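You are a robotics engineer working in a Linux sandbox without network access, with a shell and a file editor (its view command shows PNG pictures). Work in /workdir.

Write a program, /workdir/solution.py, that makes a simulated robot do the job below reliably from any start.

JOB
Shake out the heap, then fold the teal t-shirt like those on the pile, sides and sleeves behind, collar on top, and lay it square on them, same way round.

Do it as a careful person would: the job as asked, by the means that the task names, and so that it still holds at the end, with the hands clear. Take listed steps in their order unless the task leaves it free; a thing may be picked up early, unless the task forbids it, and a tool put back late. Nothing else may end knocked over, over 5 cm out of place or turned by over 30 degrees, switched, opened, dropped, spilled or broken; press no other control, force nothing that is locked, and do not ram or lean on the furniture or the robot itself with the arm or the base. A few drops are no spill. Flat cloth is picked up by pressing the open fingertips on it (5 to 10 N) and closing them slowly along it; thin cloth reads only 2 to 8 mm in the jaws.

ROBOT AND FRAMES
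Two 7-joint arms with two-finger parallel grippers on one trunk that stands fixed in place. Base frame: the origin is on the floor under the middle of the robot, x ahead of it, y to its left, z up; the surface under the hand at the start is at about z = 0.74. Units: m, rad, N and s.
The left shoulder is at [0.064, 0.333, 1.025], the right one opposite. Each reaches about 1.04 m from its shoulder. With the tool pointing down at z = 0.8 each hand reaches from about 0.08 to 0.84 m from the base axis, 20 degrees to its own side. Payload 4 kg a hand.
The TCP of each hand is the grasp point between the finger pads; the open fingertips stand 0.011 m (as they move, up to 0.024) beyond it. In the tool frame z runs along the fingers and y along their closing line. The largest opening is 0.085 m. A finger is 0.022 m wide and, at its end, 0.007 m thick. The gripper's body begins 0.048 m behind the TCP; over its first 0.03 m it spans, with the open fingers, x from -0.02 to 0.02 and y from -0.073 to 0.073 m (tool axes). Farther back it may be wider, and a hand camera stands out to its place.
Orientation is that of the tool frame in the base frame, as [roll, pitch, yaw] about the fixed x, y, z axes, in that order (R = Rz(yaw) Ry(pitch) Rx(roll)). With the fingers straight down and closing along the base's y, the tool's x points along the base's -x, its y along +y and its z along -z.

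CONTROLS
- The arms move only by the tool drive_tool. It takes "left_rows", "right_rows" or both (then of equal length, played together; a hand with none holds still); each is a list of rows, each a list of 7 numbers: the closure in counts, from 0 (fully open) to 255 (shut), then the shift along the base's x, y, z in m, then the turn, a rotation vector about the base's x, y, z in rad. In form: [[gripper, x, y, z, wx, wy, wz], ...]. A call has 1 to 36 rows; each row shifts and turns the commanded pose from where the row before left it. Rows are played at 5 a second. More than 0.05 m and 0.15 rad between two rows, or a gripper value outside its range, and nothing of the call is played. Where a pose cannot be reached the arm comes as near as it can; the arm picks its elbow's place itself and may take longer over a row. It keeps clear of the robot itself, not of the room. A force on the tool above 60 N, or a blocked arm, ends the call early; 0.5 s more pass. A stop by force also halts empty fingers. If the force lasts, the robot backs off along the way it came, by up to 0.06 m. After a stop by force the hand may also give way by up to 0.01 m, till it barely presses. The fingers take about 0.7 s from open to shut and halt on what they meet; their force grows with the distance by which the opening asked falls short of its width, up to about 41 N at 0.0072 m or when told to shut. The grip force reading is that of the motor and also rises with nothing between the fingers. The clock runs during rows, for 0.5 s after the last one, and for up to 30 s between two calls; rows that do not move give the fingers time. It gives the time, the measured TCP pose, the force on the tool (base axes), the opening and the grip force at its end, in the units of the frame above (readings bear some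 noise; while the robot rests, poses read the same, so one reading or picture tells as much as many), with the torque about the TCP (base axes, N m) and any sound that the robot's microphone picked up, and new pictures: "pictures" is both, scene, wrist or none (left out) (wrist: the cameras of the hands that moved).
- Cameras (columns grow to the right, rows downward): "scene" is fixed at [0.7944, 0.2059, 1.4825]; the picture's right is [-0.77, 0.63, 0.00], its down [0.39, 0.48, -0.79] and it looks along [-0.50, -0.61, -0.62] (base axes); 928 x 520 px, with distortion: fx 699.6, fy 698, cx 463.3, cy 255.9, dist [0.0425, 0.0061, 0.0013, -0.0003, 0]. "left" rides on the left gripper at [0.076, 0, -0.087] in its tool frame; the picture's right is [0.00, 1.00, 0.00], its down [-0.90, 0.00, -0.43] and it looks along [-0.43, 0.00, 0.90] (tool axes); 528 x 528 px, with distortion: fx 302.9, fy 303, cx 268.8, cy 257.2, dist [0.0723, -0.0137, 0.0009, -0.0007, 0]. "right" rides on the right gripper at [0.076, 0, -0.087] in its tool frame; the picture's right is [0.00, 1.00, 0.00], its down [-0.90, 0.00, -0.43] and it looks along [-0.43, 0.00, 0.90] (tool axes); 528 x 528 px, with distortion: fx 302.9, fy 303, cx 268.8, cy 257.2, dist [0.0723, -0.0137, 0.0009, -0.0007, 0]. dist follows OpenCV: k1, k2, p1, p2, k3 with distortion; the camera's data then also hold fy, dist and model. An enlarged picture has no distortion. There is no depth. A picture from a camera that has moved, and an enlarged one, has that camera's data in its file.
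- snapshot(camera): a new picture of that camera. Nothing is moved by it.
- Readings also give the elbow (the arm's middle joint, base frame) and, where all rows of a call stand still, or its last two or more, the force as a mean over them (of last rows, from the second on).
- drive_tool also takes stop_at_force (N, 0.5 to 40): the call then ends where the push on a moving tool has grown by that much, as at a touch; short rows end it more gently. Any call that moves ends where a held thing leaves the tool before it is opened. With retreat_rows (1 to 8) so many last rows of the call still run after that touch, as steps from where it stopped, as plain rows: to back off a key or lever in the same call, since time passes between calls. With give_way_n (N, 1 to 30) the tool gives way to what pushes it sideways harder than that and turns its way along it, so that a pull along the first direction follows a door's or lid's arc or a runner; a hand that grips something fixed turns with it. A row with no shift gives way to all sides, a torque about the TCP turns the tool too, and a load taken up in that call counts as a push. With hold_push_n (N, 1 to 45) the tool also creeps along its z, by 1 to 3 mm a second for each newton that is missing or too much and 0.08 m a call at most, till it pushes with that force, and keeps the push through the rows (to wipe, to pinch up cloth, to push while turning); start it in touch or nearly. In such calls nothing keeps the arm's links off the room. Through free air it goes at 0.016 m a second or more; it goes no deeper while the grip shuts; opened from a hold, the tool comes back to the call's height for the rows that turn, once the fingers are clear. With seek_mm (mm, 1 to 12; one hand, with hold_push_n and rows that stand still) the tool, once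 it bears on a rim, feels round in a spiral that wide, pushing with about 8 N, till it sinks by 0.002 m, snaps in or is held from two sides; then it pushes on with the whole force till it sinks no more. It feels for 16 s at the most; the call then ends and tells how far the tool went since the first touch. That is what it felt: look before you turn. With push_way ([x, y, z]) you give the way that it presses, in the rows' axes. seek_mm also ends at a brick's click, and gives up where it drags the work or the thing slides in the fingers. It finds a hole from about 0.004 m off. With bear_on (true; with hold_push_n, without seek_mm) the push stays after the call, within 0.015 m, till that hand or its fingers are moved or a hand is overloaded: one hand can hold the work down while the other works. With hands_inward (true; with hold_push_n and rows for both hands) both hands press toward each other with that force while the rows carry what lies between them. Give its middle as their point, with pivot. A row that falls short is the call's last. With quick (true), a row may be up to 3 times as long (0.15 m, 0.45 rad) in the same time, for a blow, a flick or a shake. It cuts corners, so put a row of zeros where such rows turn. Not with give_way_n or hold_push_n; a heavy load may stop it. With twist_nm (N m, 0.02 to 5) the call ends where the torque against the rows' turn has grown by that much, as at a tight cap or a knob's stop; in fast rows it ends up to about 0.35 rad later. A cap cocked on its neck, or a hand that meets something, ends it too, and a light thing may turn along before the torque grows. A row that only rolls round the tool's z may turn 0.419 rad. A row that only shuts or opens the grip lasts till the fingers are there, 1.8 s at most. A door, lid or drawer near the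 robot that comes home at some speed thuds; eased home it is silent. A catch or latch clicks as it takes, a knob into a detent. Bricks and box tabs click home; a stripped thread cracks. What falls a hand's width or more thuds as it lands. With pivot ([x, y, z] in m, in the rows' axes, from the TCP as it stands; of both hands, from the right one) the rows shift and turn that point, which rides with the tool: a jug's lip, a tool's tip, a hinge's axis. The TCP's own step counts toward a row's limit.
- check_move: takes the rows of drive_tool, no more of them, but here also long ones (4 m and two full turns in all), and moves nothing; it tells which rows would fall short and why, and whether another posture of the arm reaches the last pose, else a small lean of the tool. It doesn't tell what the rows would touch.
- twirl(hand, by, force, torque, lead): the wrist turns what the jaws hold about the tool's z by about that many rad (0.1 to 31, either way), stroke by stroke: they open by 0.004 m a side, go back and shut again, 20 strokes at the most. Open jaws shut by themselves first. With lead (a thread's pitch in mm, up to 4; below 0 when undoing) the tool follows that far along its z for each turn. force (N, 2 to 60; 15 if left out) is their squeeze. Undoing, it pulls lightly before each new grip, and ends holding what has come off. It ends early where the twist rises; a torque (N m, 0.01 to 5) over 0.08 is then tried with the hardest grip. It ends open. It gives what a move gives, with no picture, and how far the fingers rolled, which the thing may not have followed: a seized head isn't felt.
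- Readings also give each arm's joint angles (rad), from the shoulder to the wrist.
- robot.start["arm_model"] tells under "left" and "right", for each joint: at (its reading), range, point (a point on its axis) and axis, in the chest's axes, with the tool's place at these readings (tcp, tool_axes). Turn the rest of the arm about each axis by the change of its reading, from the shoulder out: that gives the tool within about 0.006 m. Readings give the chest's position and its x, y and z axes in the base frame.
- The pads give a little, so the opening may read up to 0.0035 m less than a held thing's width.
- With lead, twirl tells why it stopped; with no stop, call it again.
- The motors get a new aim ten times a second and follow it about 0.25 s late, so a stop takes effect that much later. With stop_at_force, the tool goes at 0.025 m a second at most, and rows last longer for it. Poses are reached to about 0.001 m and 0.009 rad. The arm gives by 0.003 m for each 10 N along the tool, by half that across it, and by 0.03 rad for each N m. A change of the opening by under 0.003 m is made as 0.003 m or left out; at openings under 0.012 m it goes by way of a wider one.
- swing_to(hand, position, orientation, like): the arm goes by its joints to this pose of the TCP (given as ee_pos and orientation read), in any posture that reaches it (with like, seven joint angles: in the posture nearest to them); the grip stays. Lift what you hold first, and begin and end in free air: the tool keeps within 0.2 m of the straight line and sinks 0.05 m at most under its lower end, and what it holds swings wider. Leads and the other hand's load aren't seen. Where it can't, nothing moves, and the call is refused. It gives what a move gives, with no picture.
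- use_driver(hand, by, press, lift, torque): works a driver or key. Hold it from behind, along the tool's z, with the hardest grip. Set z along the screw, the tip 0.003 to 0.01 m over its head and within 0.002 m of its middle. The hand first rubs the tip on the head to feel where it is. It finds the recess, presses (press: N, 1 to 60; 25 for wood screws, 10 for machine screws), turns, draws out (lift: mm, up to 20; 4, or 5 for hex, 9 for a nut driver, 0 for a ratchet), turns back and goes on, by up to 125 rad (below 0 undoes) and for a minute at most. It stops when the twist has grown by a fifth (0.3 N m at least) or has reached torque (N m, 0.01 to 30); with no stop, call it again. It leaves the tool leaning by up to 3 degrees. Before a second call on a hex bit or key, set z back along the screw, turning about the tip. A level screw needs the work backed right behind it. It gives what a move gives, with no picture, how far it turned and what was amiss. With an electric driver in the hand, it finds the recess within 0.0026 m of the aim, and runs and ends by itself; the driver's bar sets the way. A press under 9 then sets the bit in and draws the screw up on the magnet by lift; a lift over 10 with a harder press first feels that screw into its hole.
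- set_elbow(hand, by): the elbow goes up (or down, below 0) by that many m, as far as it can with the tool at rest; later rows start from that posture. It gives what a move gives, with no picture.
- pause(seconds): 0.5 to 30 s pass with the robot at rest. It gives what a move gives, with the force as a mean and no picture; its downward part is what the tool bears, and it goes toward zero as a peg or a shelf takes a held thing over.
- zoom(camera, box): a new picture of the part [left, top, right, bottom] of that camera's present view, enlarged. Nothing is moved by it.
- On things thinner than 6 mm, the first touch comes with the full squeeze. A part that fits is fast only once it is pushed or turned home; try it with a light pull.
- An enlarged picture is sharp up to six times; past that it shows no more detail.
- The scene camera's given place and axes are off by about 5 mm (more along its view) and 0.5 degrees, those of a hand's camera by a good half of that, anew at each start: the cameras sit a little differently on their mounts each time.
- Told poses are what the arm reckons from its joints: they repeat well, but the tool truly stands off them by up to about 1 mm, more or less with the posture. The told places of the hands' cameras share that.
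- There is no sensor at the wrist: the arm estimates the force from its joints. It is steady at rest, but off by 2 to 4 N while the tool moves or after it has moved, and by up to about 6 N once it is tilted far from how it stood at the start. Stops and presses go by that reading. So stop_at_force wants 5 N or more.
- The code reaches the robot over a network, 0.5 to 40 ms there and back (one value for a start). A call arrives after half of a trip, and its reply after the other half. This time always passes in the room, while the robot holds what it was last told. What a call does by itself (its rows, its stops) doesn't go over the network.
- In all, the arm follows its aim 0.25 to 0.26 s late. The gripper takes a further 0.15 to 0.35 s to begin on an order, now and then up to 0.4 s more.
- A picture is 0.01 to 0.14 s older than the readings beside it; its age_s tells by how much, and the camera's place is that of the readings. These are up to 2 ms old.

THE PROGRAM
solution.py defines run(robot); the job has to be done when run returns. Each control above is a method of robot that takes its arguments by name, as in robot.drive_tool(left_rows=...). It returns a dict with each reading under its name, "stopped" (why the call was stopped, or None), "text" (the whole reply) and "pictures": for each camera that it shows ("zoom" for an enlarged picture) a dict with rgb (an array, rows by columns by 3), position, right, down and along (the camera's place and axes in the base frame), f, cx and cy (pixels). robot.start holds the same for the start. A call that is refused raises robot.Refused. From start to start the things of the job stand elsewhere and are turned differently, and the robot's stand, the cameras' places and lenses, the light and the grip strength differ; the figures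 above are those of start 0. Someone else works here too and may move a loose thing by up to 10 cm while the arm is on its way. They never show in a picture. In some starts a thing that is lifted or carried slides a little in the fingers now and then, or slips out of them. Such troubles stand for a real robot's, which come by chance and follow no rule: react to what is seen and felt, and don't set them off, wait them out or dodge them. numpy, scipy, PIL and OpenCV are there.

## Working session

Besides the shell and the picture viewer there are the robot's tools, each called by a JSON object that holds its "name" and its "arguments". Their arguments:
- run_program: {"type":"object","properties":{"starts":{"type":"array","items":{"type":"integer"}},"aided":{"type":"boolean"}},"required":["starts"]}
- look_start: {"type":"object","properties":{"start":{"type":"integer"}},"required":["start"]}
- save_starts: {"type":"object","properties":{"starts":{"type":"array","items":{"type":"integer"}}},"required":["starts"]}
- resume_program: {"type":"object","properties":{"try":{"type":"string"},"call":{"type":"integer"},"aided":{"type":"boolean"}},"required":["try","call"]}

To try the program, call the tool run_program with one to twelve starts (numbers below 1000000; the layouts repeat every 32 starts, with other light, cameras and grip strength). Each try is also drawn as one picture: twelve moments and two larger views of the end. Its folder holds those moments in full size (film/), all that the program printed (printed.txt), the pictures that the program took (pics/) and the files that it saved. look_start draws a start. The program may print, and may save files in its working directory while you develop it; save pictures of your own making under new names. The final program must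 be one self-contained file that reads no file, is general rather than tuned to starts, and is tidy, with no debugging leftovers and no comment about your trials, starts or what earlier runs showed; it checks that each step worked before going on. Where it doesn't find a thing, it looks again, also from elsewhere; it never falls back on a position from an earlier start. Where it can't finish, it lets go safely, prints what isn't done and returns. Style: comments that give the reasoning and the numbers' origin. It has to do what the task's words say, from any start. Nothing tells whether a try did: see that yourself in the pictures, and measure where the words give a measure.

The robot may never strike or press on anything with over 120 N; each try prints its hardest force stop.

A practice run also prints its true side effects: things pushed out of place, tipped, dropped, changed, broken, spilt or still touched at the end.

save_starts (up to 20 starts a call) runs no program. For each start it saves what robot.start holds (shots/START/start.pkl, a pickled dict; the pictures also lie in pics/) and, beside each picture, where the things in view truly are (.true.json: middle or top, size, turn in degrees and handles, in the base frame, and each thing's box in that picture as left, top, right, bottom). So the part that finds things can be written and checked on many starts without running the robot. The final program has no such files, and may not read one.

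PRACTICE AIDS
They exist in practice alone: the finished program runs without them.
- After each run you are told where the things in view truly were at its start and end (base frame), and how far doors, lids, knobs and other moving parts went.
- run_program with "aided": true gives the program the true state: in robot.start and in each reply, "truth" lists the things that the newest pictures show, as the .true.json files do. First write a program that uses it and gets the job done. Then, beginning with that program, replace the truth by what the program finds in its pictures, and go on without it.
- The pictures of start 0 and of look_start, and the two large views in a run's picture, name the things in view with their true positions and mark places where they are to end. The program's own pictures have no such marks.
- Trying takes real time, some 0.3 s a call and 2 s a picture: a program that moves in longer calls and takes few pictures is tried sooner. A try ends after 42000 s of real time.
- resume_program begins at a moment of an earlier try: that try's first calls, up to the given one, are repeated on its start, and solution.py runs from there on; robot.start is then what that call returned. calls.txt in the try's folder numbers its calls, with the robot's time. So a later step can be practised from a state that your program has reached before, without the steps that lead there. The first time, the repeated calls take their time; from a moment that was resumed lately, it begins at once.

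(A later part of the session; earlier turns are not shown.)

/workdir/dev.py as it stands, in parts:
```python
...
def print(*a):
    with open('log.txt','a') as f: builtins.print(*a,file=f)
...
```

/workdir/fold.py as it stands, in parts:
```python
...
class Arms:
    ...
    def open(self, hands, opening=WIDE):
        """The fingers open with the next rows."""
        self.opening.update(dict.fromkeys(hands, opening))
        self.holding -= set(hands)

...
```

```bash
cd /workdir; cat devrun.py; ls runs/017_start134; cat logbot.py; for n in 134 136 150 132; do echo == $n; tail -5 runs/017_start$n/printed.txt | cut -c1-250; done; ls runs/017_start134/pics | tail -12
```

```text
"""development only: run fold.py with logging and inspection pictures"""
import sys; sys.path.insert(0,'/workdir')
import numpy as np, traceback, shutil, time
import fold, logbot
from logbot import log
fold.print=log
def zoom(job,xyz,half=.26):
    pic=job.arms.robot.start['pictures']['scene']; P=np.array(xyz)+half*np.array([[1,1,0],[1,-1,0],[-1,1,0],[-1,-1,0]])*.8
    u,v=fold.project(pic,P); H,W=pic['rgb'].shape[:2]
    box=[int(max(u.min(),0)),int(max(v.min(),0)),int(min(u.max(),W)),int(min(v.max(),H))]
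    if box[2]-box[0]>30 and box[3]-box[1]>30:
        try: job.arms.robot.zoom(camera='scene',box=box)
        except job.arms.robot.Refused: pass
def inspect(job):
    a=job.arms; p=job.pile; m=fold.placed(p,(.06,0)); zoom(job,[*m,.8])
    a.move({'left':[fold.spot(m+[-.03,0],1.08,0,15)],'right':[a.facing('right',m+[0,-.42],.98,0)]},.4); a.photo('left')
    a.move({'right':[fold.spot(m+[0,-.33],.92,-90,0)]},.4); a.photo('right')
    a.move({'left':[fold.spot(m+[.27,0],.97,0,0)]},.4); a.photo('left')
    a.move({'left':[fold.spot(m+[0.05,.3],1.0,90,0)]},.4); a.photo('left')
class Again(fold.Job):
    """inspects every finished fold, then folds again whatever the verdict"""
    def flaw(s):
        r=fold.Job.flaw(s); log('FLAW',r)
        if not s.on_pile: return r
        R=s.arms.robot; R.limit+=200; inspect(s)
        if time.time()-R.t0>R.limit-4500: raise logbot.Abort('no time for another')
        s.look(); return r or 'practice'
    forced=False
    def squared_up(s,view,pose):
        r=fold.Job.squared_up(s,view,pose)
        if not s.forced and int(s.pile[0]*1e4)%6==0: s.forced=True; log('FORCED take_collar; gate said',r); return None
        return r
    total=0
    def time_used(s):
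        s.total+=s.setbacks>0
        if s.total>5 and time.time()-s.arms.robot.t0<7000: raise logbot.Abort('too many setbacks')
        return fold.Job.time_used(s)
def run(robot,limit,**const):
    shutil.copy('/workdir/fold.py','fold_used.txt'); log('variant',const)
    for k,v in const.items(): assert hasattr(fold,k); setattr(fold,k,v)
    R=logbot.Logged(robot,limit); job=Again(R)
    try: job.run()
    except (Exception,logbot.Abort): log(traceback.format_exc())
calls.txt
film
film.png
fold_used.txt
log.pkl
log.txt
pics
printed.txt
solution.py
"""development only: a robot proxy that logs every call and adds scene pictures"""
import numpy as np, time, pickle, os, builtins, traceback, sys
class Abort(BaseException): pass
def log(*a):
    with open('log.txt','a') as f: builtins.print(*a,file=f)
class Logged:
    def __init__(s,robot,wall_limit=9000,scene=True):
        s.r=robot; s.start=robot.start; s.Refused=robot.Refused; s.n=0; s.t0=time.time(); s.L=[]; s.limit=wall_limit; s.scene=scene; s.T=None
    def __getattr__(s,name):
        def call(**k):
            if time.time()-s.t0>s.limit: raise Abort('wall time')
            where='<'.join(f.name for f in traceback.extract_stack()[::-1] if f.filename.endswith(('fold.py','solution.py')) and f.name not in('call','drive','run','<listcomp>','<dictcomp>'))
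            if name=='drive_tool' and s.scene: k.setdefault('pictures','scene')
            s.n+=1; t=time.time()
            try: r=getattr(s.r,name)(**k)
            except s.Refused as e: log(f'#{s.n} {name} {where} REFUSED {e}'); s.L.append((name,k,None,where)); raise
            s.L.append((name,k,{a:b for a,b in r.items() if a!='pictures'},where)); pickle.dump(s.L,open('log.pkl','wb'))
            n=len(k.get('left_rows',k.get('right_rows',[])))
            log(f"#{s.n} {name}[{n}] {where} t={r.get('time')} wall={time.time()-s.t0:.0f}(+{time.time()-t:.0f}) stop={r.get('stopped')}")
            if name not in('snapshot','zoom'):
                for h in('left','right'):
                    if name=='drive_tool' and h+'_rows' not in k and r[h+'_width']>0.02: continue
                    log('   ',h[0],r[h+'_ee_pos'],'w',r[h+'_width'],'F',r[h+'_contact_force'],'q',np.round(r[h+'_joint angles'],2).tolist(),'e',np.round(r[h+'_elbow'],2).tolist())
                for l in r['text'].split('\n'):
                    if (':' not in l or l.split(':')[0] not in r) and 'allow a turn' not in l and l.strip() and 'picture' not in l: log('    >',l[:240])
            for t in r.get('truth',[]):
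                if t['name']=='teal t-shirt': s.T=t; log('    T',t.get('own_corners'),t.get('neck'),t.get('lies_open'),t.get('top_z'))
            return r
        return call
def start_number(): return int(os.getcwd().split('start')[-1].split('_')[0])
== 134
== 136
== 150
== 132
275_right.json
275_right.png
276_scene.json
276_scene.png
277_left.json
277_left.png
278_scene.json
278_scene.png
279_scene.json
279_scene.png
280_left.json
280_left.png
```

```bash
cd /workdir; for n in 134 136 150; do echo == $n; grep -n "FLAW\|on the pile\|snapshot.*inspect\|zoom" runs/017_start$n/log.txt | cut -c1-200; done; grep -c "    T " runs/017_start134/log.txt runs/016_start96/log.txt; cat tools/sheet.py | head -30
```

```text
== 134
988:on the pile at [-0.009  0.006] 0.9: askew 0.014 creased 0.002 0.014 past [(-2, 3), (-1, 6), (10, 20), (-21, -6)]
989:FLAW None
990:#267 zoom[0] step t=None wall=18762(+2) stop=None
== 136
832:on the pile at [-0.001  0.001] -0.6: askew 0.003 creased 0.002 0.012 past [(-6, -1), (-1, 5), (1, 11), (-22, -3)]
833:FLAW None
834:#227 zoom[0] step t=None wall=17848(+2) stop=None
== 150
472:on the pile at [-0.006 -0.006] 2.6: askew 0.017 creased 0.008 0.014 past [(-9, -7), (-2, 5), (7, 11), (-27, -12)]
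473:FLAW None
474:#127 zoom[0] step t=None wall=10085(+2) stop=None
runs/017_start134/log.txt:277
runs/016_start96/log.txt:123
import sys, cv2, numpy as np, os
# usage: sheet.py height per_row files...
H=int(sys.argv[1]); W=int(sys.argv[2]); ims=[]
for f in sys.argv[3:]:
    im=cv2.imread(f); im=cv2.resize(im,(int(im.shape[1]*H/im.shape[0]),H),interpolation=cv2.INTER_AREA)
    cv2.putText(im,os.path.basename(f)[:-4],(3,14),0,0.45,(0,0,255),1); ims.append(im)
rows=[[]]
for im in ims:
    if sum(i.shape[1] for i in rows[-1])+im.shape[1]>W and rows[-1]: rows.append([])
    rows[-1].append(im)
rows=[np.hstack(r) for r in rows]; w=max(r.shape[1] for r in rows)
cv2.imwrite('/workdir/v/a.png',np.vstack([np.pad(r,((0,0),(0,w-r.shape[1]),(0,0))) for r in rows]))
```

```bash
cd /workdir; for d in runs/016_* runs/017_*; do python - "$d" <<'E'
import sys,re
d=sys.argv[1]; L=open(d+'/log.txt').read().split('\n'); T=None
for l in L:
    if l.startswith('    T '): T=l
    if l.startswith('on the pile'): print(d[5:], l[12:100], '|', T[-60:] if T else None)
E
done; sed -n 990,1030p runs/017_start134/log.txt | grep "^#" | cut -c1-100
```

```text
016_start105 at [-0.008  0.009] 1.3: askew 0.018 creased 0.000 0.002 past [(5, 8), (-6, 5), (-5, 12), | 95], [0.463, 0.278, 0.786]] [0.586, 0.359, 0.787] 0.28 0.826
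016_start96 at [ 0.004 -0.005] 1.2: askew 0.010 creased 0.000 0.010 past [(-6, -2), (-3, 2), (13, 29 | 95], [0.441, 0.056, 0.786]] [0.586, 0.082, 0.787] 0.29 0.829
016_start97 at [0.001 0.01 ] 2.7: askew 0.022 creased 0.000 0.009 past [(3, 6), (-8, 3), (7, 25), (- | .796], [0.452, 0.0, 0.786]] [0.603, 0.081, 0.787] 0.28 0.822
016_start99 at [0.001 0.011] -0.4: askew 0.012 creased 0.001 0.021 past [(2, 8), (-8, 2), (11, 19),  | 05], [0.463, 0.173, 0.786]] [0.582, 0.218, 0.787] 0.27 0.828
017_start134 at [-0.009  0.006] 0.9: askew 0.014 creased 0.002 0.014 past [(-2, 3), (-1, 6), (10, 20) | 02], [0.495, 0.127, 0.786]] [0.636, 0.152, 0.788] 0.27 0.829
017_start136 at [-0.001  0.001] -0.6: askew 0.003 creased 0.002 0.012 past [(-6, -1), (-1, 5), (1, 11 | .805], [0.45, 0.051, 0.786]] [0.573, 0.099, 0.787] 0.27 0.84
017_start143 at [ 0.002 -0.004] -0.8: askew 0.008 creased 0.000 0.000 past [(-11, -4), (3, 9), (-15,  | 805], [0.459, 0.135, 0.786]] [0.583, 0.14, 0.787] 0.27 0.832
017_start147 at [ 0.002 -0.007] 3.4: askew 0.017 creased 0.000 0.007 past [(-4, 9), (1, 7), (5, 15),  | 0.804], [0.47, 0.195, 0.786]] [0.62, 0.202, 0.787] 0.29 0.83
017_start149 at [-0.007  0.004] 0.2: askew 0.008 creased 0.008 0.008 past [(1, 7), (-1, 7), (10, 34), | 796], [0.462, 0.067, 0.786]] [0.58, 0.122, 0.787] 0.28 0.832
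017_start150 at [-0.006 -0.006] 2.6: askew 0.017 creased 0.008 0.014 past [(-9, -7), (-2, 5), (7, 11) | 06], [0.437, 0.031, 0.786]] [0.577, 0.066, 0.787] 0.27 0.844
#267 zoom[0] step t=None wall=18762(+2) stop=None
#268 drive_tool[4] move<step t=451.2 wall=18767(+6) stop=None
#269 snapshot[0] photo<step t=None wall=18769(+1) stop=None
#270 drive_tool[4] move<step t=453.4 wall=18776(+7) stop=None
#271 drive_tool[3] move<step t=454.6 wall=18781(+5) stop=None
#272 snapshot[0] photo<step t=None wall=18782(+1) stop=None
#273 drive_tool[4] move<step t=456.4 wall=18788(+6) stop=None
#274 snapshot[0] photo<step t=None wall=18790(+1) stop=None
#275 drive_tool[4] move<step t=457.9 wall=18796(+6) stop=None
#276 drive_tool[3] move<step t=459.1 wall=18801(+5) stop=None
#277 snapshot[0] photo<step t=None wall=18803(+2) stop=None
```

```bash
cd /workdir; python - <<'E'
import cv2,glob,re,numpy as np
rows=[]
for name in ('017_start136','017_start150','017_start147','016_start97'):
    d='runs/'+name; L=open(d+'/log.txt').read().split('\n')
    i=next(k for k,l in enumerate(L) if l.startswith('FLAW'))
    n0=int(next(l for l in L[i:] if l.startswith('#'))[1:].split()[0])
    F=[f for f in sorted(glob.glob(d+'/pics/*.png')) if int(f.split('/')[-1][:3])>=n0-1 and 'scene' not in f and 'zoom' not in f][:4]
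    print(name,[f.split('/')[-1] for f in F])
    rows.append(np.hstack([cv2.resize(cv2.imread(f)[:440,40:490],(450,440)) for f in F]+[np.zeros((440,450,3),np.uint8)]*(4-len(F))))
cv2.imwrite('v/a.png',np.vstack(rows))
E
```

```text
017_start136 ['227_left.png', '228_right.png', '231_left.png', '233_right.png']
017_start150 ['128_left.png', '129_right.png', '132_left.png', '134_right.png']
017_start147 ['178_left.png', '179_right.png', '182_left.png', '185_right.png']
016_start97 ['114_left.png', '115_right.png', '117_left.png', '119_right.png']
```

View /workdir/v/a.png

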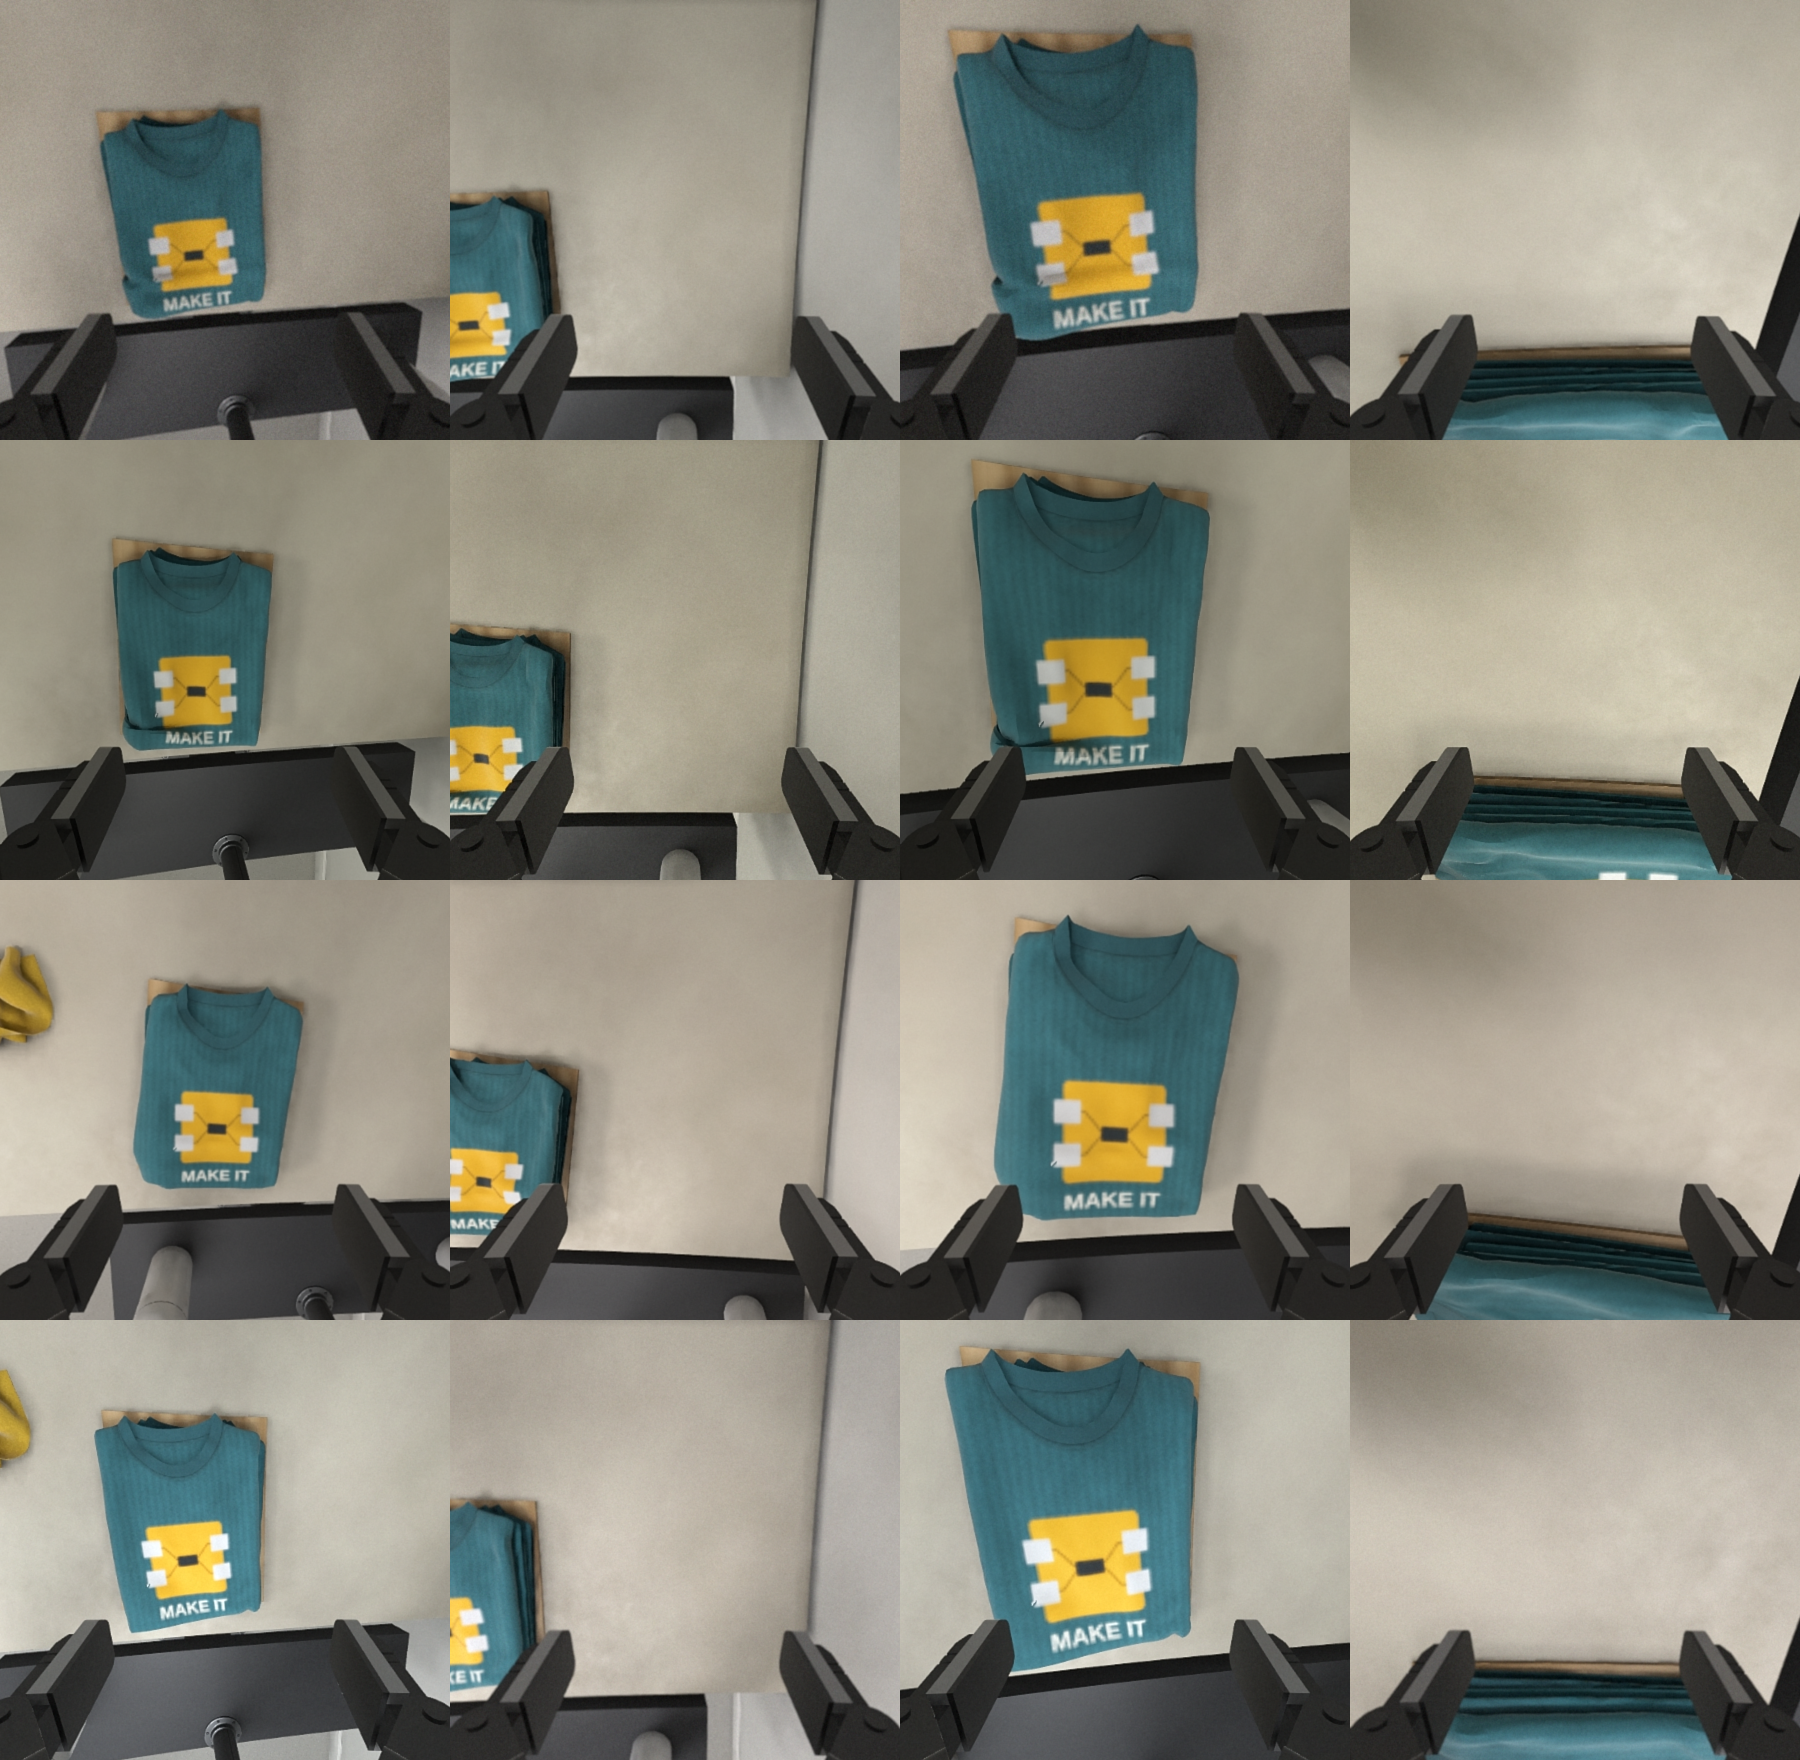

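```bash
cd /workdir/sim; cat world.py; sed -n 1,142p fake.py
```

```text
import sys,os,json,pickle; sys.path[:0]=['/workdir/sim','/workdir/tools']
import numpy as np, cv2
from scipy.spatial.transform import Rotation as Rot
from cloth import *; import render
def rz(a): return Rot.from_euler('z',a).as_matrix()
def tipz(w): return 0.011+0.013*(1-(w/0.085)**2)
class Hand:
    def __init__(s,p):
        s.p=np.array(p,float); s.R=np.diag([1.,-1,-1]); s.w=0.085; s.aim=0.085; s.held=np.zeros(0,int); s.loc=None; s.drag=None; s.read=0.; s.shut=False
def folded(U):
    u,v=U.T.copy(); z=np.zeros(len(u)); m=abs(u)>.14; u[m]=np.sign(u[m])*(.28-abs(u[m])); z[m]-=.005
    m=v<.29; v[m]=.58-v[m]; z[m]=-.015-z[m]; return np.c_[v-.473,-u,z]
class World:
    def __init__(s,wall=-0.6,near=0.22,pile=(0.44,0.13,0.),**k):
        s.c=Cloth(**k); s.wall,s.near,s.back=wall,near,near+0.8; s.pile=np.array(pile,float); s.c.lo=[-9,wall+.002,.7415]; s.c.hi=[s.back-.002,9,9]
        s.H={'left':Hand([.4,.4,1.6]),'right':Hand([.4,-.4,1.6])}; s.t=0; s.calm=0; s.film=[]; s.arms=lambda:[]; s.one_layer=False
    def support(s,p):
        l=rz(-s.pile[2])[:2,:2]@(p[:2]-s.pile[:2]); return 0.783 if abs(l[0])<.18 and abs(l[1])<.143 else 0.74
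    def meshes(s):
        c=s.c; X=folded(c.U)@rz(s.pile[2]).T+[*s.pile[:2],0.783]; T=c.T[c.tl>0]
        return [(c.X[:,:3],c.U,c.T,c.tl),(X,c.U,T,np.ones(len(T)))]
    def boxes(s):
        R=rz(s.pile[2]); L=[(np.r_[s.pile[:2],.743]+R@[.005,-.008,0],R,[.185,.15,.003],(215,170,120)),(np.r_[s.pile[:2],.756]+R@[-.012,-.006,0],R,[.165,.14,.011],render.TEAL)]
        L.append((np.array([.62,s.pile[1]+.43,.78]),rz(.5),[.08,.08,.04],(235,190,50)))
        for h in s.H.values():
            for g in(-1,1):
                L.append((h.p+h.R@[0,g*(h.w/2+.0035),tipz(h.w)-.02],h.R,[.011,.0035,.02],(50,50,50))); L.append((h.p+h.R@[0,g*(h.w/2+.016),tipz(h.w)-.062],h.R,[.014,.012,.024],(40,40,40)))
            L.append((h.p+h.R@[0,0,-.105],h.R,[.03,.04,.04],(35,35,35)))
        return L+s.arms()
    def colliders(s,vel):
        B=[box(np.r_[s.pile[:2],.74],rz(s.pile[2]),[.168,.131,.033],.013,s.c.mus),box([.62,s.pile[1]+.43,.76],np.eye(3),[.02,.02,.001],.09)]
        for n,h in s.H.items():
            for g in(-1,1):
                tz=tipz(h.w); gap=(h.p+h.R[:,2]*tz)[2]-s.support(h.p); bare=h.drag is not None and not len(h.drag[(g+1)//2][0]); tz-=-0.003 if bare else max(0,0.014-gap)+0.003
                B.append(box(h.p+h.R@[0,g*(max(h.w,.008)/2+.005),tz-.03],h.R,[.009,.0025,.03],.0045,.4,vel[n]))
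            B.append(box(h.p+h.R@[0,0,-.14],h.R,[.015,.025,.075],.02,.3,vel[n]))
        return np.array(B)
    def attach(s,n,idx):
        h=s.H[n]; h.held=np.array(idx,int); h.loc=(s.c.X[h.held,:3]-h.p)@h.R; h.shut=True; h.w=h.aim=0.008
    def fingers(s,h,dt):
        c=s.c; L=(c.X[:,:3]-h.p)@h.R; tz=tipz(h.w)
        if h.aim>h.w+1e-4 and (not h.shut or h.aim>0.012):
            h.w=min(h.aim,h.w+0.12*dt); h.held=np.zeros(0,int); h.shut=False; h.drag=None
        elif h.aim<h.w-1e-4 and not h.shut:
            if h.drag is None:
                h.drag=[]
                for g in(-1,1):
                    tip=h.p+h.R@[0,g*(h.w/2+.003),tz]; d=c.X[:,:3]-tip; a=h.R[:,1]*[1,1,0]; a/=np.linalg.norm(a)+1e-9
                    m=(abs(d@a)<.003+c.h*.45)&(abs(d@[-a[1],a[0],0])<.009+c.h*.4)&(abs(d[:,2])<.03)&(tip[2]-s.support(tip)<.009)
                    h.drag.append((np.where(m)[0],-g*a))
            mid=(abs(L[:,0])<.011+c.h*.3)&(abs(L[:,1])<h.w/2+.001)&(L[:,2]<tz+.004)&(L[:,2]>-.05); c.Ve[mid&(c.W>0),2]+=np.where(c.X[mid&(c.W>0),2]-s.support(h.p)<.012,0.15,0)*any(len(i) for i,_ in h.drag)
            h.w=max(h.aim,h.w-0.1*dt); m=(abs(L[:,0])<.011+c.h*.3)&(abs(L[:,1])<max(h.w/2,.004)+.002)&(L[:,2]<tz+.001)&(L[:,2]>-.04)
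            if h.aim<.006 and h.w<=min(0.008+0.0004*m.sum()/c.layers,0.03):
                h.shut=True; h.drag=None
                if m.sum()<2:
                    D=np.linalg.norm(L-[0,0,tz],axis=1); j=D.argsort()[:2]; m=np.zeros(len(D),bool); m[j[D[j]<.022]]=True
                if m.sum()>=2: h.held=np.where(m)[0]; h.loc=L[m]; h.read=float(np.clip(np.ceil(m.sum()/c.layers/5)*0.0024,0.0024,0.02))
                else: h.read=0.
        else: h.drag=None
    def tick(s,poses,dt=0.01):
        c=s.c; vel={n:(poses[n][0]-h.p)/dt if n in poses else np.zeros(3) for n,h in s.H.items()}; s.t+=dt
        awake=s.calm<0.6
        for n,h in s.H.items():
            mv=n in poses and (abs(vel[n]).max()>1e-4 or abs(poses[n][1]-h.R).max()>1e-5)
            if (mv or (abs(h.aim-h.w)>1e-4 and not(h.shut and h.aim<.012))) and (len(h.held) or (abs(c.X[:,:3]-(h.p-.03*h.R[:,2]))<.075).all(1).any()): awake=True; s.calm=min(s.calm,0.3 if not len(h.held) else 0)
        if awake: B=s.colliders(vel)
        c.W[:]=1
        for n,h in s.H.items():
            if n in poses: h.p,h.R=poses[n]
            if abs(h.aim-h.w)>1e-4: s.fingers(h,dt)
            else: h.drag=None
            if len(h.held): c.W[h.held]=0; c.Ve[h.held,:3]=(h.p+h.loc@h.R.T-c.X[h.held,:3])/dt
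            for i,a in h.drag or[]: c.W[i]=0; c.Ve[i,:3]=a*0.05
        if awake: c.step(dt,B); s.calm=s.calm+dt if c.M[0]<0.006 else 0
    def view(s,kind='top',n=330,txt=''):
        cam={'top':render.lookat([.58,s.wall+.48,4.7],[.58,s.wall+.48,.74],n*3.96/1.05,n,n,(1,0,0)),'side':render.lookat([1.9,s.wall-.7,1.9],[.55,s.wall+.4,1.0],n*1.75,n,n),
             'back':render.lookat([-1.2,s.wall+.9,1.9],[.55,s.wall+.4,1.0],n*1.75,n,n)}[kind]
        im=render.draw(cam,n,n,s,s.boxes(),False); cv2.putText(im,f'{s.t:.0f} {txt}',(3,12),0,.42,(255,40,40),1); return im
    def shot(s,kind='top',txt=''): s.film.append(s.view(kind,txt=txt))
    def save(s,path='/workdir/v/a.png',per=6): sheet(s.film,path,per)
    # idealised helpers for physics studies
    def place(s,x,y,yaw,face=1):
        c=s.c; c.X[:,:3]=np.c_[c.U[:,1]-.33,-c.U[:,0]*face,.7418+(c.side*face+c.layers-1)*c.th/2]@rz(yaw).T+[x,y,0]; c.Ve[:]=0; c.m=-1; s.calm=0
        c.X[:,2]+=np.array([s.support(p)>.75 for p in c.X]).any()*.048
    def at(s,u,v): return s.c.X[s.c.idx(u,v),:3].copy()
    def go(s,T=None,v=0.25,**to):
        """to: hand=(pos, R or None)"""
        to={n:(t if isinstance(t,tuple) else(t,None)) for n,t in to.items()}; A={n:(s.H[n].p.copy(),s.H[n].R.copy()) for n in to}
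        if T is None: T=max([np.linalg.norm(t[0]-A[n][0])/v for n,t in to.items()]+[.1])
        N=max(1,round(T/.01)); rv={n:np.zeros(3) if t[1] is None else Rot.from_matrix(t[1]@A[n][1].T).as_rotvec() for n,t in to.items()}
        for k in range(1,N+1): s.tick({n:(A[n][0]+(np.array(t[0])-A[n][0])*k/N,Rot.from_rotvec(rv[n]*k/N).as_matrix()@A[n][1]) for n,t in to.items()})
    def pinch(s,w=0.05,**to):
        """to: hand=(xy, closing azimuth in deg)"""
        for n,(p,a) in to.items(): h=s.H[n]; h.w=h.aim=w; h.shut=False; h.held=np.zeros(0,int); h.R=down(a); h.p=np.r_[p[:2],max(.8,s.c.X[np.linalg.norm(s.c.X[:,:2]-p[:2],axis=1)<.05,2].max(initial=0)+.03)]
        s.go(**{n:np.r_[s.H[n].p[:2],s.support(s.H[n].p)+tipz(w)+.002] for n in to})
        for n in to: s.H[n].aim=0
        for k in range(int(w/.001)+3): s.tick({n:(np.r_[s.H[n].p[:2],s.support(s.H[n].p)+tipz(s.H[n].w)+.002],s.H[n].R) for n in to})
    def free(s,*names,w=0.04):
        for n in names: s.H[n].aim=w
        s.go(.4); s.go(**{n:s.H[n].p+[0,0,.1] for n in names})
        for n in names: s.H[n].p=np.array([0,0,9.])
        s.go(.4)
def down(a): return rz(np.radians(a-90))@np.diag([1.,-1,-1])
def sheet(L,path='/workdir/v/a.png',per=6):
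    L=list(L)+[0*L[0]]*(-len(L)%per); cv2.imwrite(path,np.vstack([np.hstack(L[i:i+per]) for i in range(0,len(L),per)])[:,:,::-1])
from world import *
from kin import Arm
class Refused(Exception): pass
WALL=[-0.6,-0.703,-0.54,-0.537,-0.585,-0.6,-0.545,-0.535,-0.597,-0.5,-0.497,-0.49,-0.535,-0.497,-0.6,-0.587,-0.502,-0.492,-0.6,-0.49,-0.495,-0.603,-0.593,-0.49,-0.5,-0.487,-0.54,-0.5,-0.54,-0.5,-0.492,-0.482]
NEAR=[min((.195,.243,.295),key=lambda e:abs(e-x-.005)) for x in[.22,.19,.245,.19,.20,.22,.21,.24,.20,.20,.29,.19,.24,.235,.21,.20,.24,.22,.19,.22,.27,.19,.20,.2,.25,.2,.25,.2,.22,.265,.2,.2]]
def seg(a,b,r):
    n=max(2,int(np.linalg.norm(b-a)/.025)); return np.c_[np.linspace(a,b,n),np.full(n,r)]
def spheres(A,q,w):
    p,R,P,_=A.fk(q,True); t=lambda *v:p+R@v
    L={'upper':seg(P[1],P[3],.05),'fore':seg(P[3],P[5],.045),'wrist':seg(P[5],t(0,0,-.1),.043),
       'cam':np.array([[*t(.082,0,-.1),.03],[*t(.058,.03,-.155),.02],[*t(.058,-.03,-.155),.02]]),
       'hand':np.array([[*t(0,g*(.031+w*.26),-.063),.02] for g in(-1,1)]),'tip':np.array([[*t(0,g*(w/2+.003),tipz(w)-.008-k),.008] for g in(-1,1) for k in(0,.025)])}
    L['base']=seg(P[1]*[1,1,0]+[0,0,.76],P[1],.05); return L
class Fake:
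    Refused=Refused
    def __init__(s,n,cloth=True,out='.',seed=0,slip=0,state=None,**k):
        st=pickle.load(open(f'/workdir/shots/{n%32}/start.pkl','rb')); s.rng=np.random.default_rng(seed+n); s.out=out; s.cloth=cloth; s.slip=slip
        T=[t for c in('left','right','scene') for t in json.load(open(f'/workdir/shots/{n%32}/pics/000_{c}.true.json'))['things']]
        f=[t for t in T if t['name'].startswith('folded') and t['centre'][2]>.77]; pile=(*f[0]['centre'][:2],np.radians(f[0]['yaw']+90)) if f else(NEAR[n%32]+.23,WALL[n%32]+.76,.05)
        s.w=w=World(WALL[n%32],NEAR[n%32],pile,**k); s.A={h:Arm(st,h) for h in w.H}; s.q={h:np.array(state[h+'_joint angles']) if state else s.A[h].at.copy() for h in w.H}; s.n=0; s.warn=[]; s.worst={}; s.k=0
        s.cam={}; s.cmd={}; s.F={h:0. for h in w.H}; s.lag={}; s.gq={h:[] for h in w.H}
        for h,H in w.H.items():
            H.p,H.R=s.A[h].fk(s.q[h]); s.cmd[h]=(H.p.copy(),H.R.copy()); s.lag[h]=[s.cmd[h]]*2; c=st['pictures'][h]; p0,R0=s.A[h].fk(s.A[h].at)
            s.cam[h]=(dict(c,rgb=None),R0.T@(c['position']-p0),{a:R0.T@c[a] for a in('right','down','along')},s.rng.normal(0,.0017,3),Rot.from_rotvec(s.rng.normal(0,.003,3)).as_matrix())
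        s.scene=dict(st['pictures']['scene'],rgb=None); w.arms=s.arm_boxes; s.heap=[t for t in T if t['name']=='teal t-shirt'][0]['centre']
        s.st0=st
    def begin(s,X=None):
        if X is not None: c=s.w.c; c.X[:,:3]=X; c.Ve[:]=0; c.m=-1
        s.start=dict(s.reply(['left','right','scene']),arm_model=s.st0['arm_model']); return s
    def arm_boxes(s):
        L=[]
        for h,A in s.A.items():
            p,R,P,_=A.fk(s.q[h],True)
            for a,b in((P[1]*[1,1,0]+[0,0,.74],P[1]),(P[1],P[3]),(P[3],P[5]),(P[5],p-.145*R[:,2])):
                z=(b-a)/np.linalg.norm(b-a); x=np.cross(z,[.1,.9,.2]); x/=np.linalg.norm(x); L.append(((a+b)/2,np.stack([x,np.cross(z,x),z],1),[.035,.035,np.linalg.norm(b-a)/2],(235,235,235)))
        return L
    def picture(s,n):
        if n=='scene': c=dict(s.scene); c['rgb']=render.draw(c,928,520,s.w,s.w.boxes())
        else:
            c,p,ax,dp,dR=s.cam[n]; H=s.w.H[n]; c=dict(c,position=H.p+H.R@p,**{a:H.R@v for a,v in ax.items()})
            c['rgb']=render.draw(dict(c,position=H.p+H.R@(p+dp),**{a:H.R@dR@v for a,v in ax.items()}),528,528,s.w,s.w.boxes())
        return c
    def reply(s,pics=(),stop=None):
        r={'time':round(s.w.t,1),'text':'','stopped':stop,'chest position':[0,0,1.0247],'chest axes':np.eye(3).tolist(),'pictures':{n:s.picture(n) for n in pics}}
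        for h,H in s.w.H.items():
            r.update({h+'_ee_pos':H.p.round(4).tolist(),h+'_orientation':Rot.from_matrix(H.R).as_euler('xyz').tolist(),h+'_joint angles':s.q[h].round(3).tolist(),
                      h+'_width':(H.read if H.shut else round(H.w,4)),h+'_contact_force':[0,0,round(s.F[h],1)],h+'_elbow':s.A[h].fk(s.q[h],True)[2][3].tolist()})
        if getattr(s,'aided',0): r['truth']=[dict(name='teal t-shirt',own_corners=[s.w.at(*p).round(3).tolist() for p in((-.23,0),(.23,0),(.36,.49),(-.36,.49))],neck=s.w.at(0,.641).round(3).tolist(),lies_open=0,top_z=0,centre=s.w.c.X[:,:3].mean(0).tolist())]
        return r
    def note(s,t):
        k,_,v=t.partition('='); v=float(v.split()[0]) if v else 0; big=any(w in k for w in('step','reach','long')); s.worst=getattr(s,'worst',{})
        if k not in s.worst or (v>s.worst[k][0])==big: s.worst[k]=(v,s.n)
        t=f'call {s.n}: {t}'
        if not any(x.split('=')[0]==t.split('=')[0] for x in s.warn): s.warn.append(t); open(s.out+'/warn.txt','a').write(t+'\n')
    def check(s):
        w=s.w; S={h:spheres(s.A[h],s.q[h],w.H[h].w) for h in s.A}
        for h,L in S.items():
            if s.q[h][1]<-0.35 and s.n>3: s.note(f'{h} q2 ={s.q[h][1]:.2f}')
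            e=L['upper'][-1,1]-w.wall
            if e<.115: s.note(f'{h} elbow wall ={e:.3f}')
            for k,b in L.items():
                if k=='base': continue
                sup=np.array([w.support(x) for x in b])
                for nm,d,lim in(('wall',b[:,1]-w.wall,.012),('back',w.back-b[:,0],.012),('table',b[:,2]-sup+(k=='tip'),.003),('pole',np.hypot(b[:,0]-.05,b[:,1])-.025,.02)):
                    if (d-b[:,3]).min()<lim: s.note(f'{h} {k} {nm} ={(d-b[:,3]).min():.3f}')
        for k,a in S['left'].items():
            for j,b in S['right'].items():
                d=(np.linalg.norm(a[:,None,:3]-b[:,:3],axis=2)-a[:,3:]-b[:,3]).min()
                if d<.025: s.note(f'left {k} right {j} ={d:.3f}')
    def solve(s,h,p,R):
        q,e=s.A[h].ik(p,R,s.q[h]); dq=abs(q-s.q[h]).max(); s.q[h]=q
        if dq>.45: s.note(f'{h} joint step ={dq:.2f}')
        if e>.002: s.note(f'{h} unreachable ={e:.3f} at {p.round(2)}'); return s.A[h].fk(q)
        return p,R
    def run(s,T,to,limit=60,push=None):
        w=s.w; N=max(1,round(T/.01)); A=dict(s.cmd); rv={h:Rot.from_matrix(t[1]@A[h][1].T).as_rotvec() for h,t in to.items()}
        for k in range(1,N+1):
            P={}
            for h,H in w.H.items():
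                if h in to: s.cmd[h]=(A[h][0]+(to[h][0]-A[h][0])*k/N,Rot.from_rotvec(rv[h]*k/N).as_matrix()@A[h][1] if abs(rv[h]).max()>1e-9 else A[h][1])
                x=s.cmd[h]
                for j in(0,1): y=s.lag[h][j]; x=s.lag[h][j]=(y[0]+(x[0]-y[0])*.12,y[1]+(x[1]-y[1])*.12)
                u,_,v=np.linalg.svd(x[1]); p,R=x[0].copy(),u@v; tips=[p+R@[0,g*H.w/2,tipz(H.w)] for g in(-1,1)]
                pen=max(w.support(t)+.002-t[2]+.011*abs(R[2,0]) for t in tips); s.F[h]=max(pen,0)*3300; p[2]+=max(pen,0); P[h]=(p,R)
                if push and h in push[0] and (H.aim>=H.w or s.F[h]>push[1]):
                    d=np.array([0,0,np.clip((s.F[h]-push[1])*.002,-.016,.03)*.01]); A[h]=(A[h][0]+d,A[h][1]); s.cmd[h]=(s.cmd[h][0]+d,s.cmd[h][1]); s.lag[h]=[(a+d,b) for a,b in s.lag[h]]; s.crept[h]=s.crept[h]+d
                    if h in to: to[h]=(to[h][0]+d,to[h][1])
                while s.gq[h] and s.gq[h][0][0]<=w.t: H.aim=s.gq[h].pop(0)[1]
            if s.cloth: w.tick(P)
            else:
                w.t+=.01
                for h,H in w.H.items(): H.p,H.R=P[h]; H.w+=np.clip(H.aim-H.w,-.001,.001); H.shut=H.w<.001; H.read=.0048
            if limit<20 and len(to)==2 and all(len(H.held) for H in w.H.values()):
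                a,b=(H.held for H in w.H.values()); X=w.c.X[:,:3]; U=w.c.U
                if (np.linalg.norm(X[a][:,None]-X[b],axis=2)/np.linalg.norm(U[a][:,None]-U[b],axis=2).clip(.05)).max()>1.025: s.F['left']=99
            if max(s.F.values())>limit:
                for h,H in w.H.items(): s.cmd[h]=(H.p-[0,0,min(s.F[h],4)/3300],H.R); s.lag[h]=[s.cmd[h]]*2
                return True
    def done(s,pics,stop=None):
        if s.cloth and getattr(s,'filming',0): s.w.shot('side' if max(H.p[2]*(len(H.held)>0) for H in s.w.H.values())>1.0 else 'top',f'#{s.n}')
        return s.reply(pics,stop)
    def drive_tool(s,left_rows=None,right_rows=None,pictures='none',quick=False,stop_at_force=None,hold_push_n=None,push_way=None):
        s.n+=1; rows={h:np.array(r,float) for h,r in(('left',left_rows),('right',right_rows)) if r is not None}; m=3 if quick else 1; n=len(next(iter(rows.values()))); stop=None; w=s.w
        for r in rows.values():
            if len(r)!=n or not 1<=n<=36 or np.linalg.norm(r[:,1:4],axis=1).max()>.05*m or np.linalg.norm(r[:,4:],axis=1).max()>.42*m or r[:,0].min()<0 or r[:,0].max()>255 or not np.isfinite(r).all(): raise ValueError('bad rows')
        push=hold_push_n and(list(rows),hold_push_n); aim={h:s.cmd[h] for h in rows}; s.crept={h:np.zeros(3) for h in rows}; t0=w.t; had={h:len(H.held) for h,H in w.H.items()}
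        for i in range(n):
            to={}; T=.2
            for h,r in rows.items():
                aim[h]=(aim[h][0]+r[i,1:4],Rot.from_rotvec(r[i,4:]).as_matrix()@aim[h][1]); to[h]=s.solve(h,aim[h][0]+s.crept[h],aim[h][1]); g=.085*(1-r[i,0]/255); H=w.H[h]
                last=s.gq[h][-1][1] if s.gq[h] else H.aim
                if abs(g-last)>1e-4:
                    s.gq[h].append((w.t+.25,g))
                    if not any(x[i,1:].any() for x in rows.values()): T=max(T,.45+abs(g-H.w)/.1)
                if stop_at_force: T=max(T,np.linalg.norm(r[i,1:4])/.025)
            s.check()
            if s.run(T,to,stop_at_force or 60,push):
                stop='the force on the tool changed by as much as was asked' if stop_at_force else 'the force on the tool passed its limit at 60 N'
                if not stop_at_force: s.note('60 N stop')
                break
            for h,H in w.H.items():
                if len(H.held) and H.p[2]>.85 and s.rng.random()<s.slip: H.held=H.held[:0]; H.read=0.; stop=f'stopped in row {i} ({h} hand): the held thing left the tool'; s.note('slip')
            if stop: break
        s.run(.5,{},push=push)
        for h in rows: s.q[h]=s.A[h].ik(*s.cmd[h],s.q[h])[0]
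        if w.t-t0>3.1 and s.n>3: s.note(f'long call ={w.t-t0:.1f}')
        return s.done({'none':[],'scene':['scene'],'wrist':list(rows),'both':list(rows)+['scene']}[pictures],stop)
    def swing_to(s,hand,position,orientation,like=None):
        s.n+=1; q0=s.q[hand]; q,e=s.A[hand].ik(np.array(position),Rot.from_euler('xyz',orientation).as_matrix(),q0 if like is None else like,200)
        if e>.003: s.note('swing refused'); raise Refused('no posture')
        for k in range(1,13): s.q[hand]=q0+(q-q0)*k/12; s.check(); s.run(.2,{hand:s.A[hand].fk(s.q[hand])})
        s.run(.5,{}); return s.done([])
    def pause(s,seconds): s.n+=1; s.run(seconds,{}); return s.done([])
    def snapshot(s,camera): s.n+=1; return s.reply([camera])
if __name__=='__main__':
    for run,n in(('008_start11',11),('008_start24',24),('007_start20',20)):
        f=Fake(n,False,'/tmp'); L=pickle.load(open(f'/workdir/runs/{run}/log.pkl','rb'))
        for i,(name,k,r) in enumerate(L):
            k=dict(k); k.pop('pictures',0); getattr(f,name)(**k)
            print(i+1,*[f"{np.round(r[h+'_joint angles'],2)[[0,1,2,4]]} {f.q[h][[0,1,2,4]].round(2)} |" for h in f.q],r['time'])
            for h in f.q: f.q[h]=np.array(r[h+'_joint angles']); f.cmd[h]=f.A[h].fk(f.q[h]); f.lag[h]=[f.cmd[h]]*2
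        print(*f.warn,sep='\n')
```

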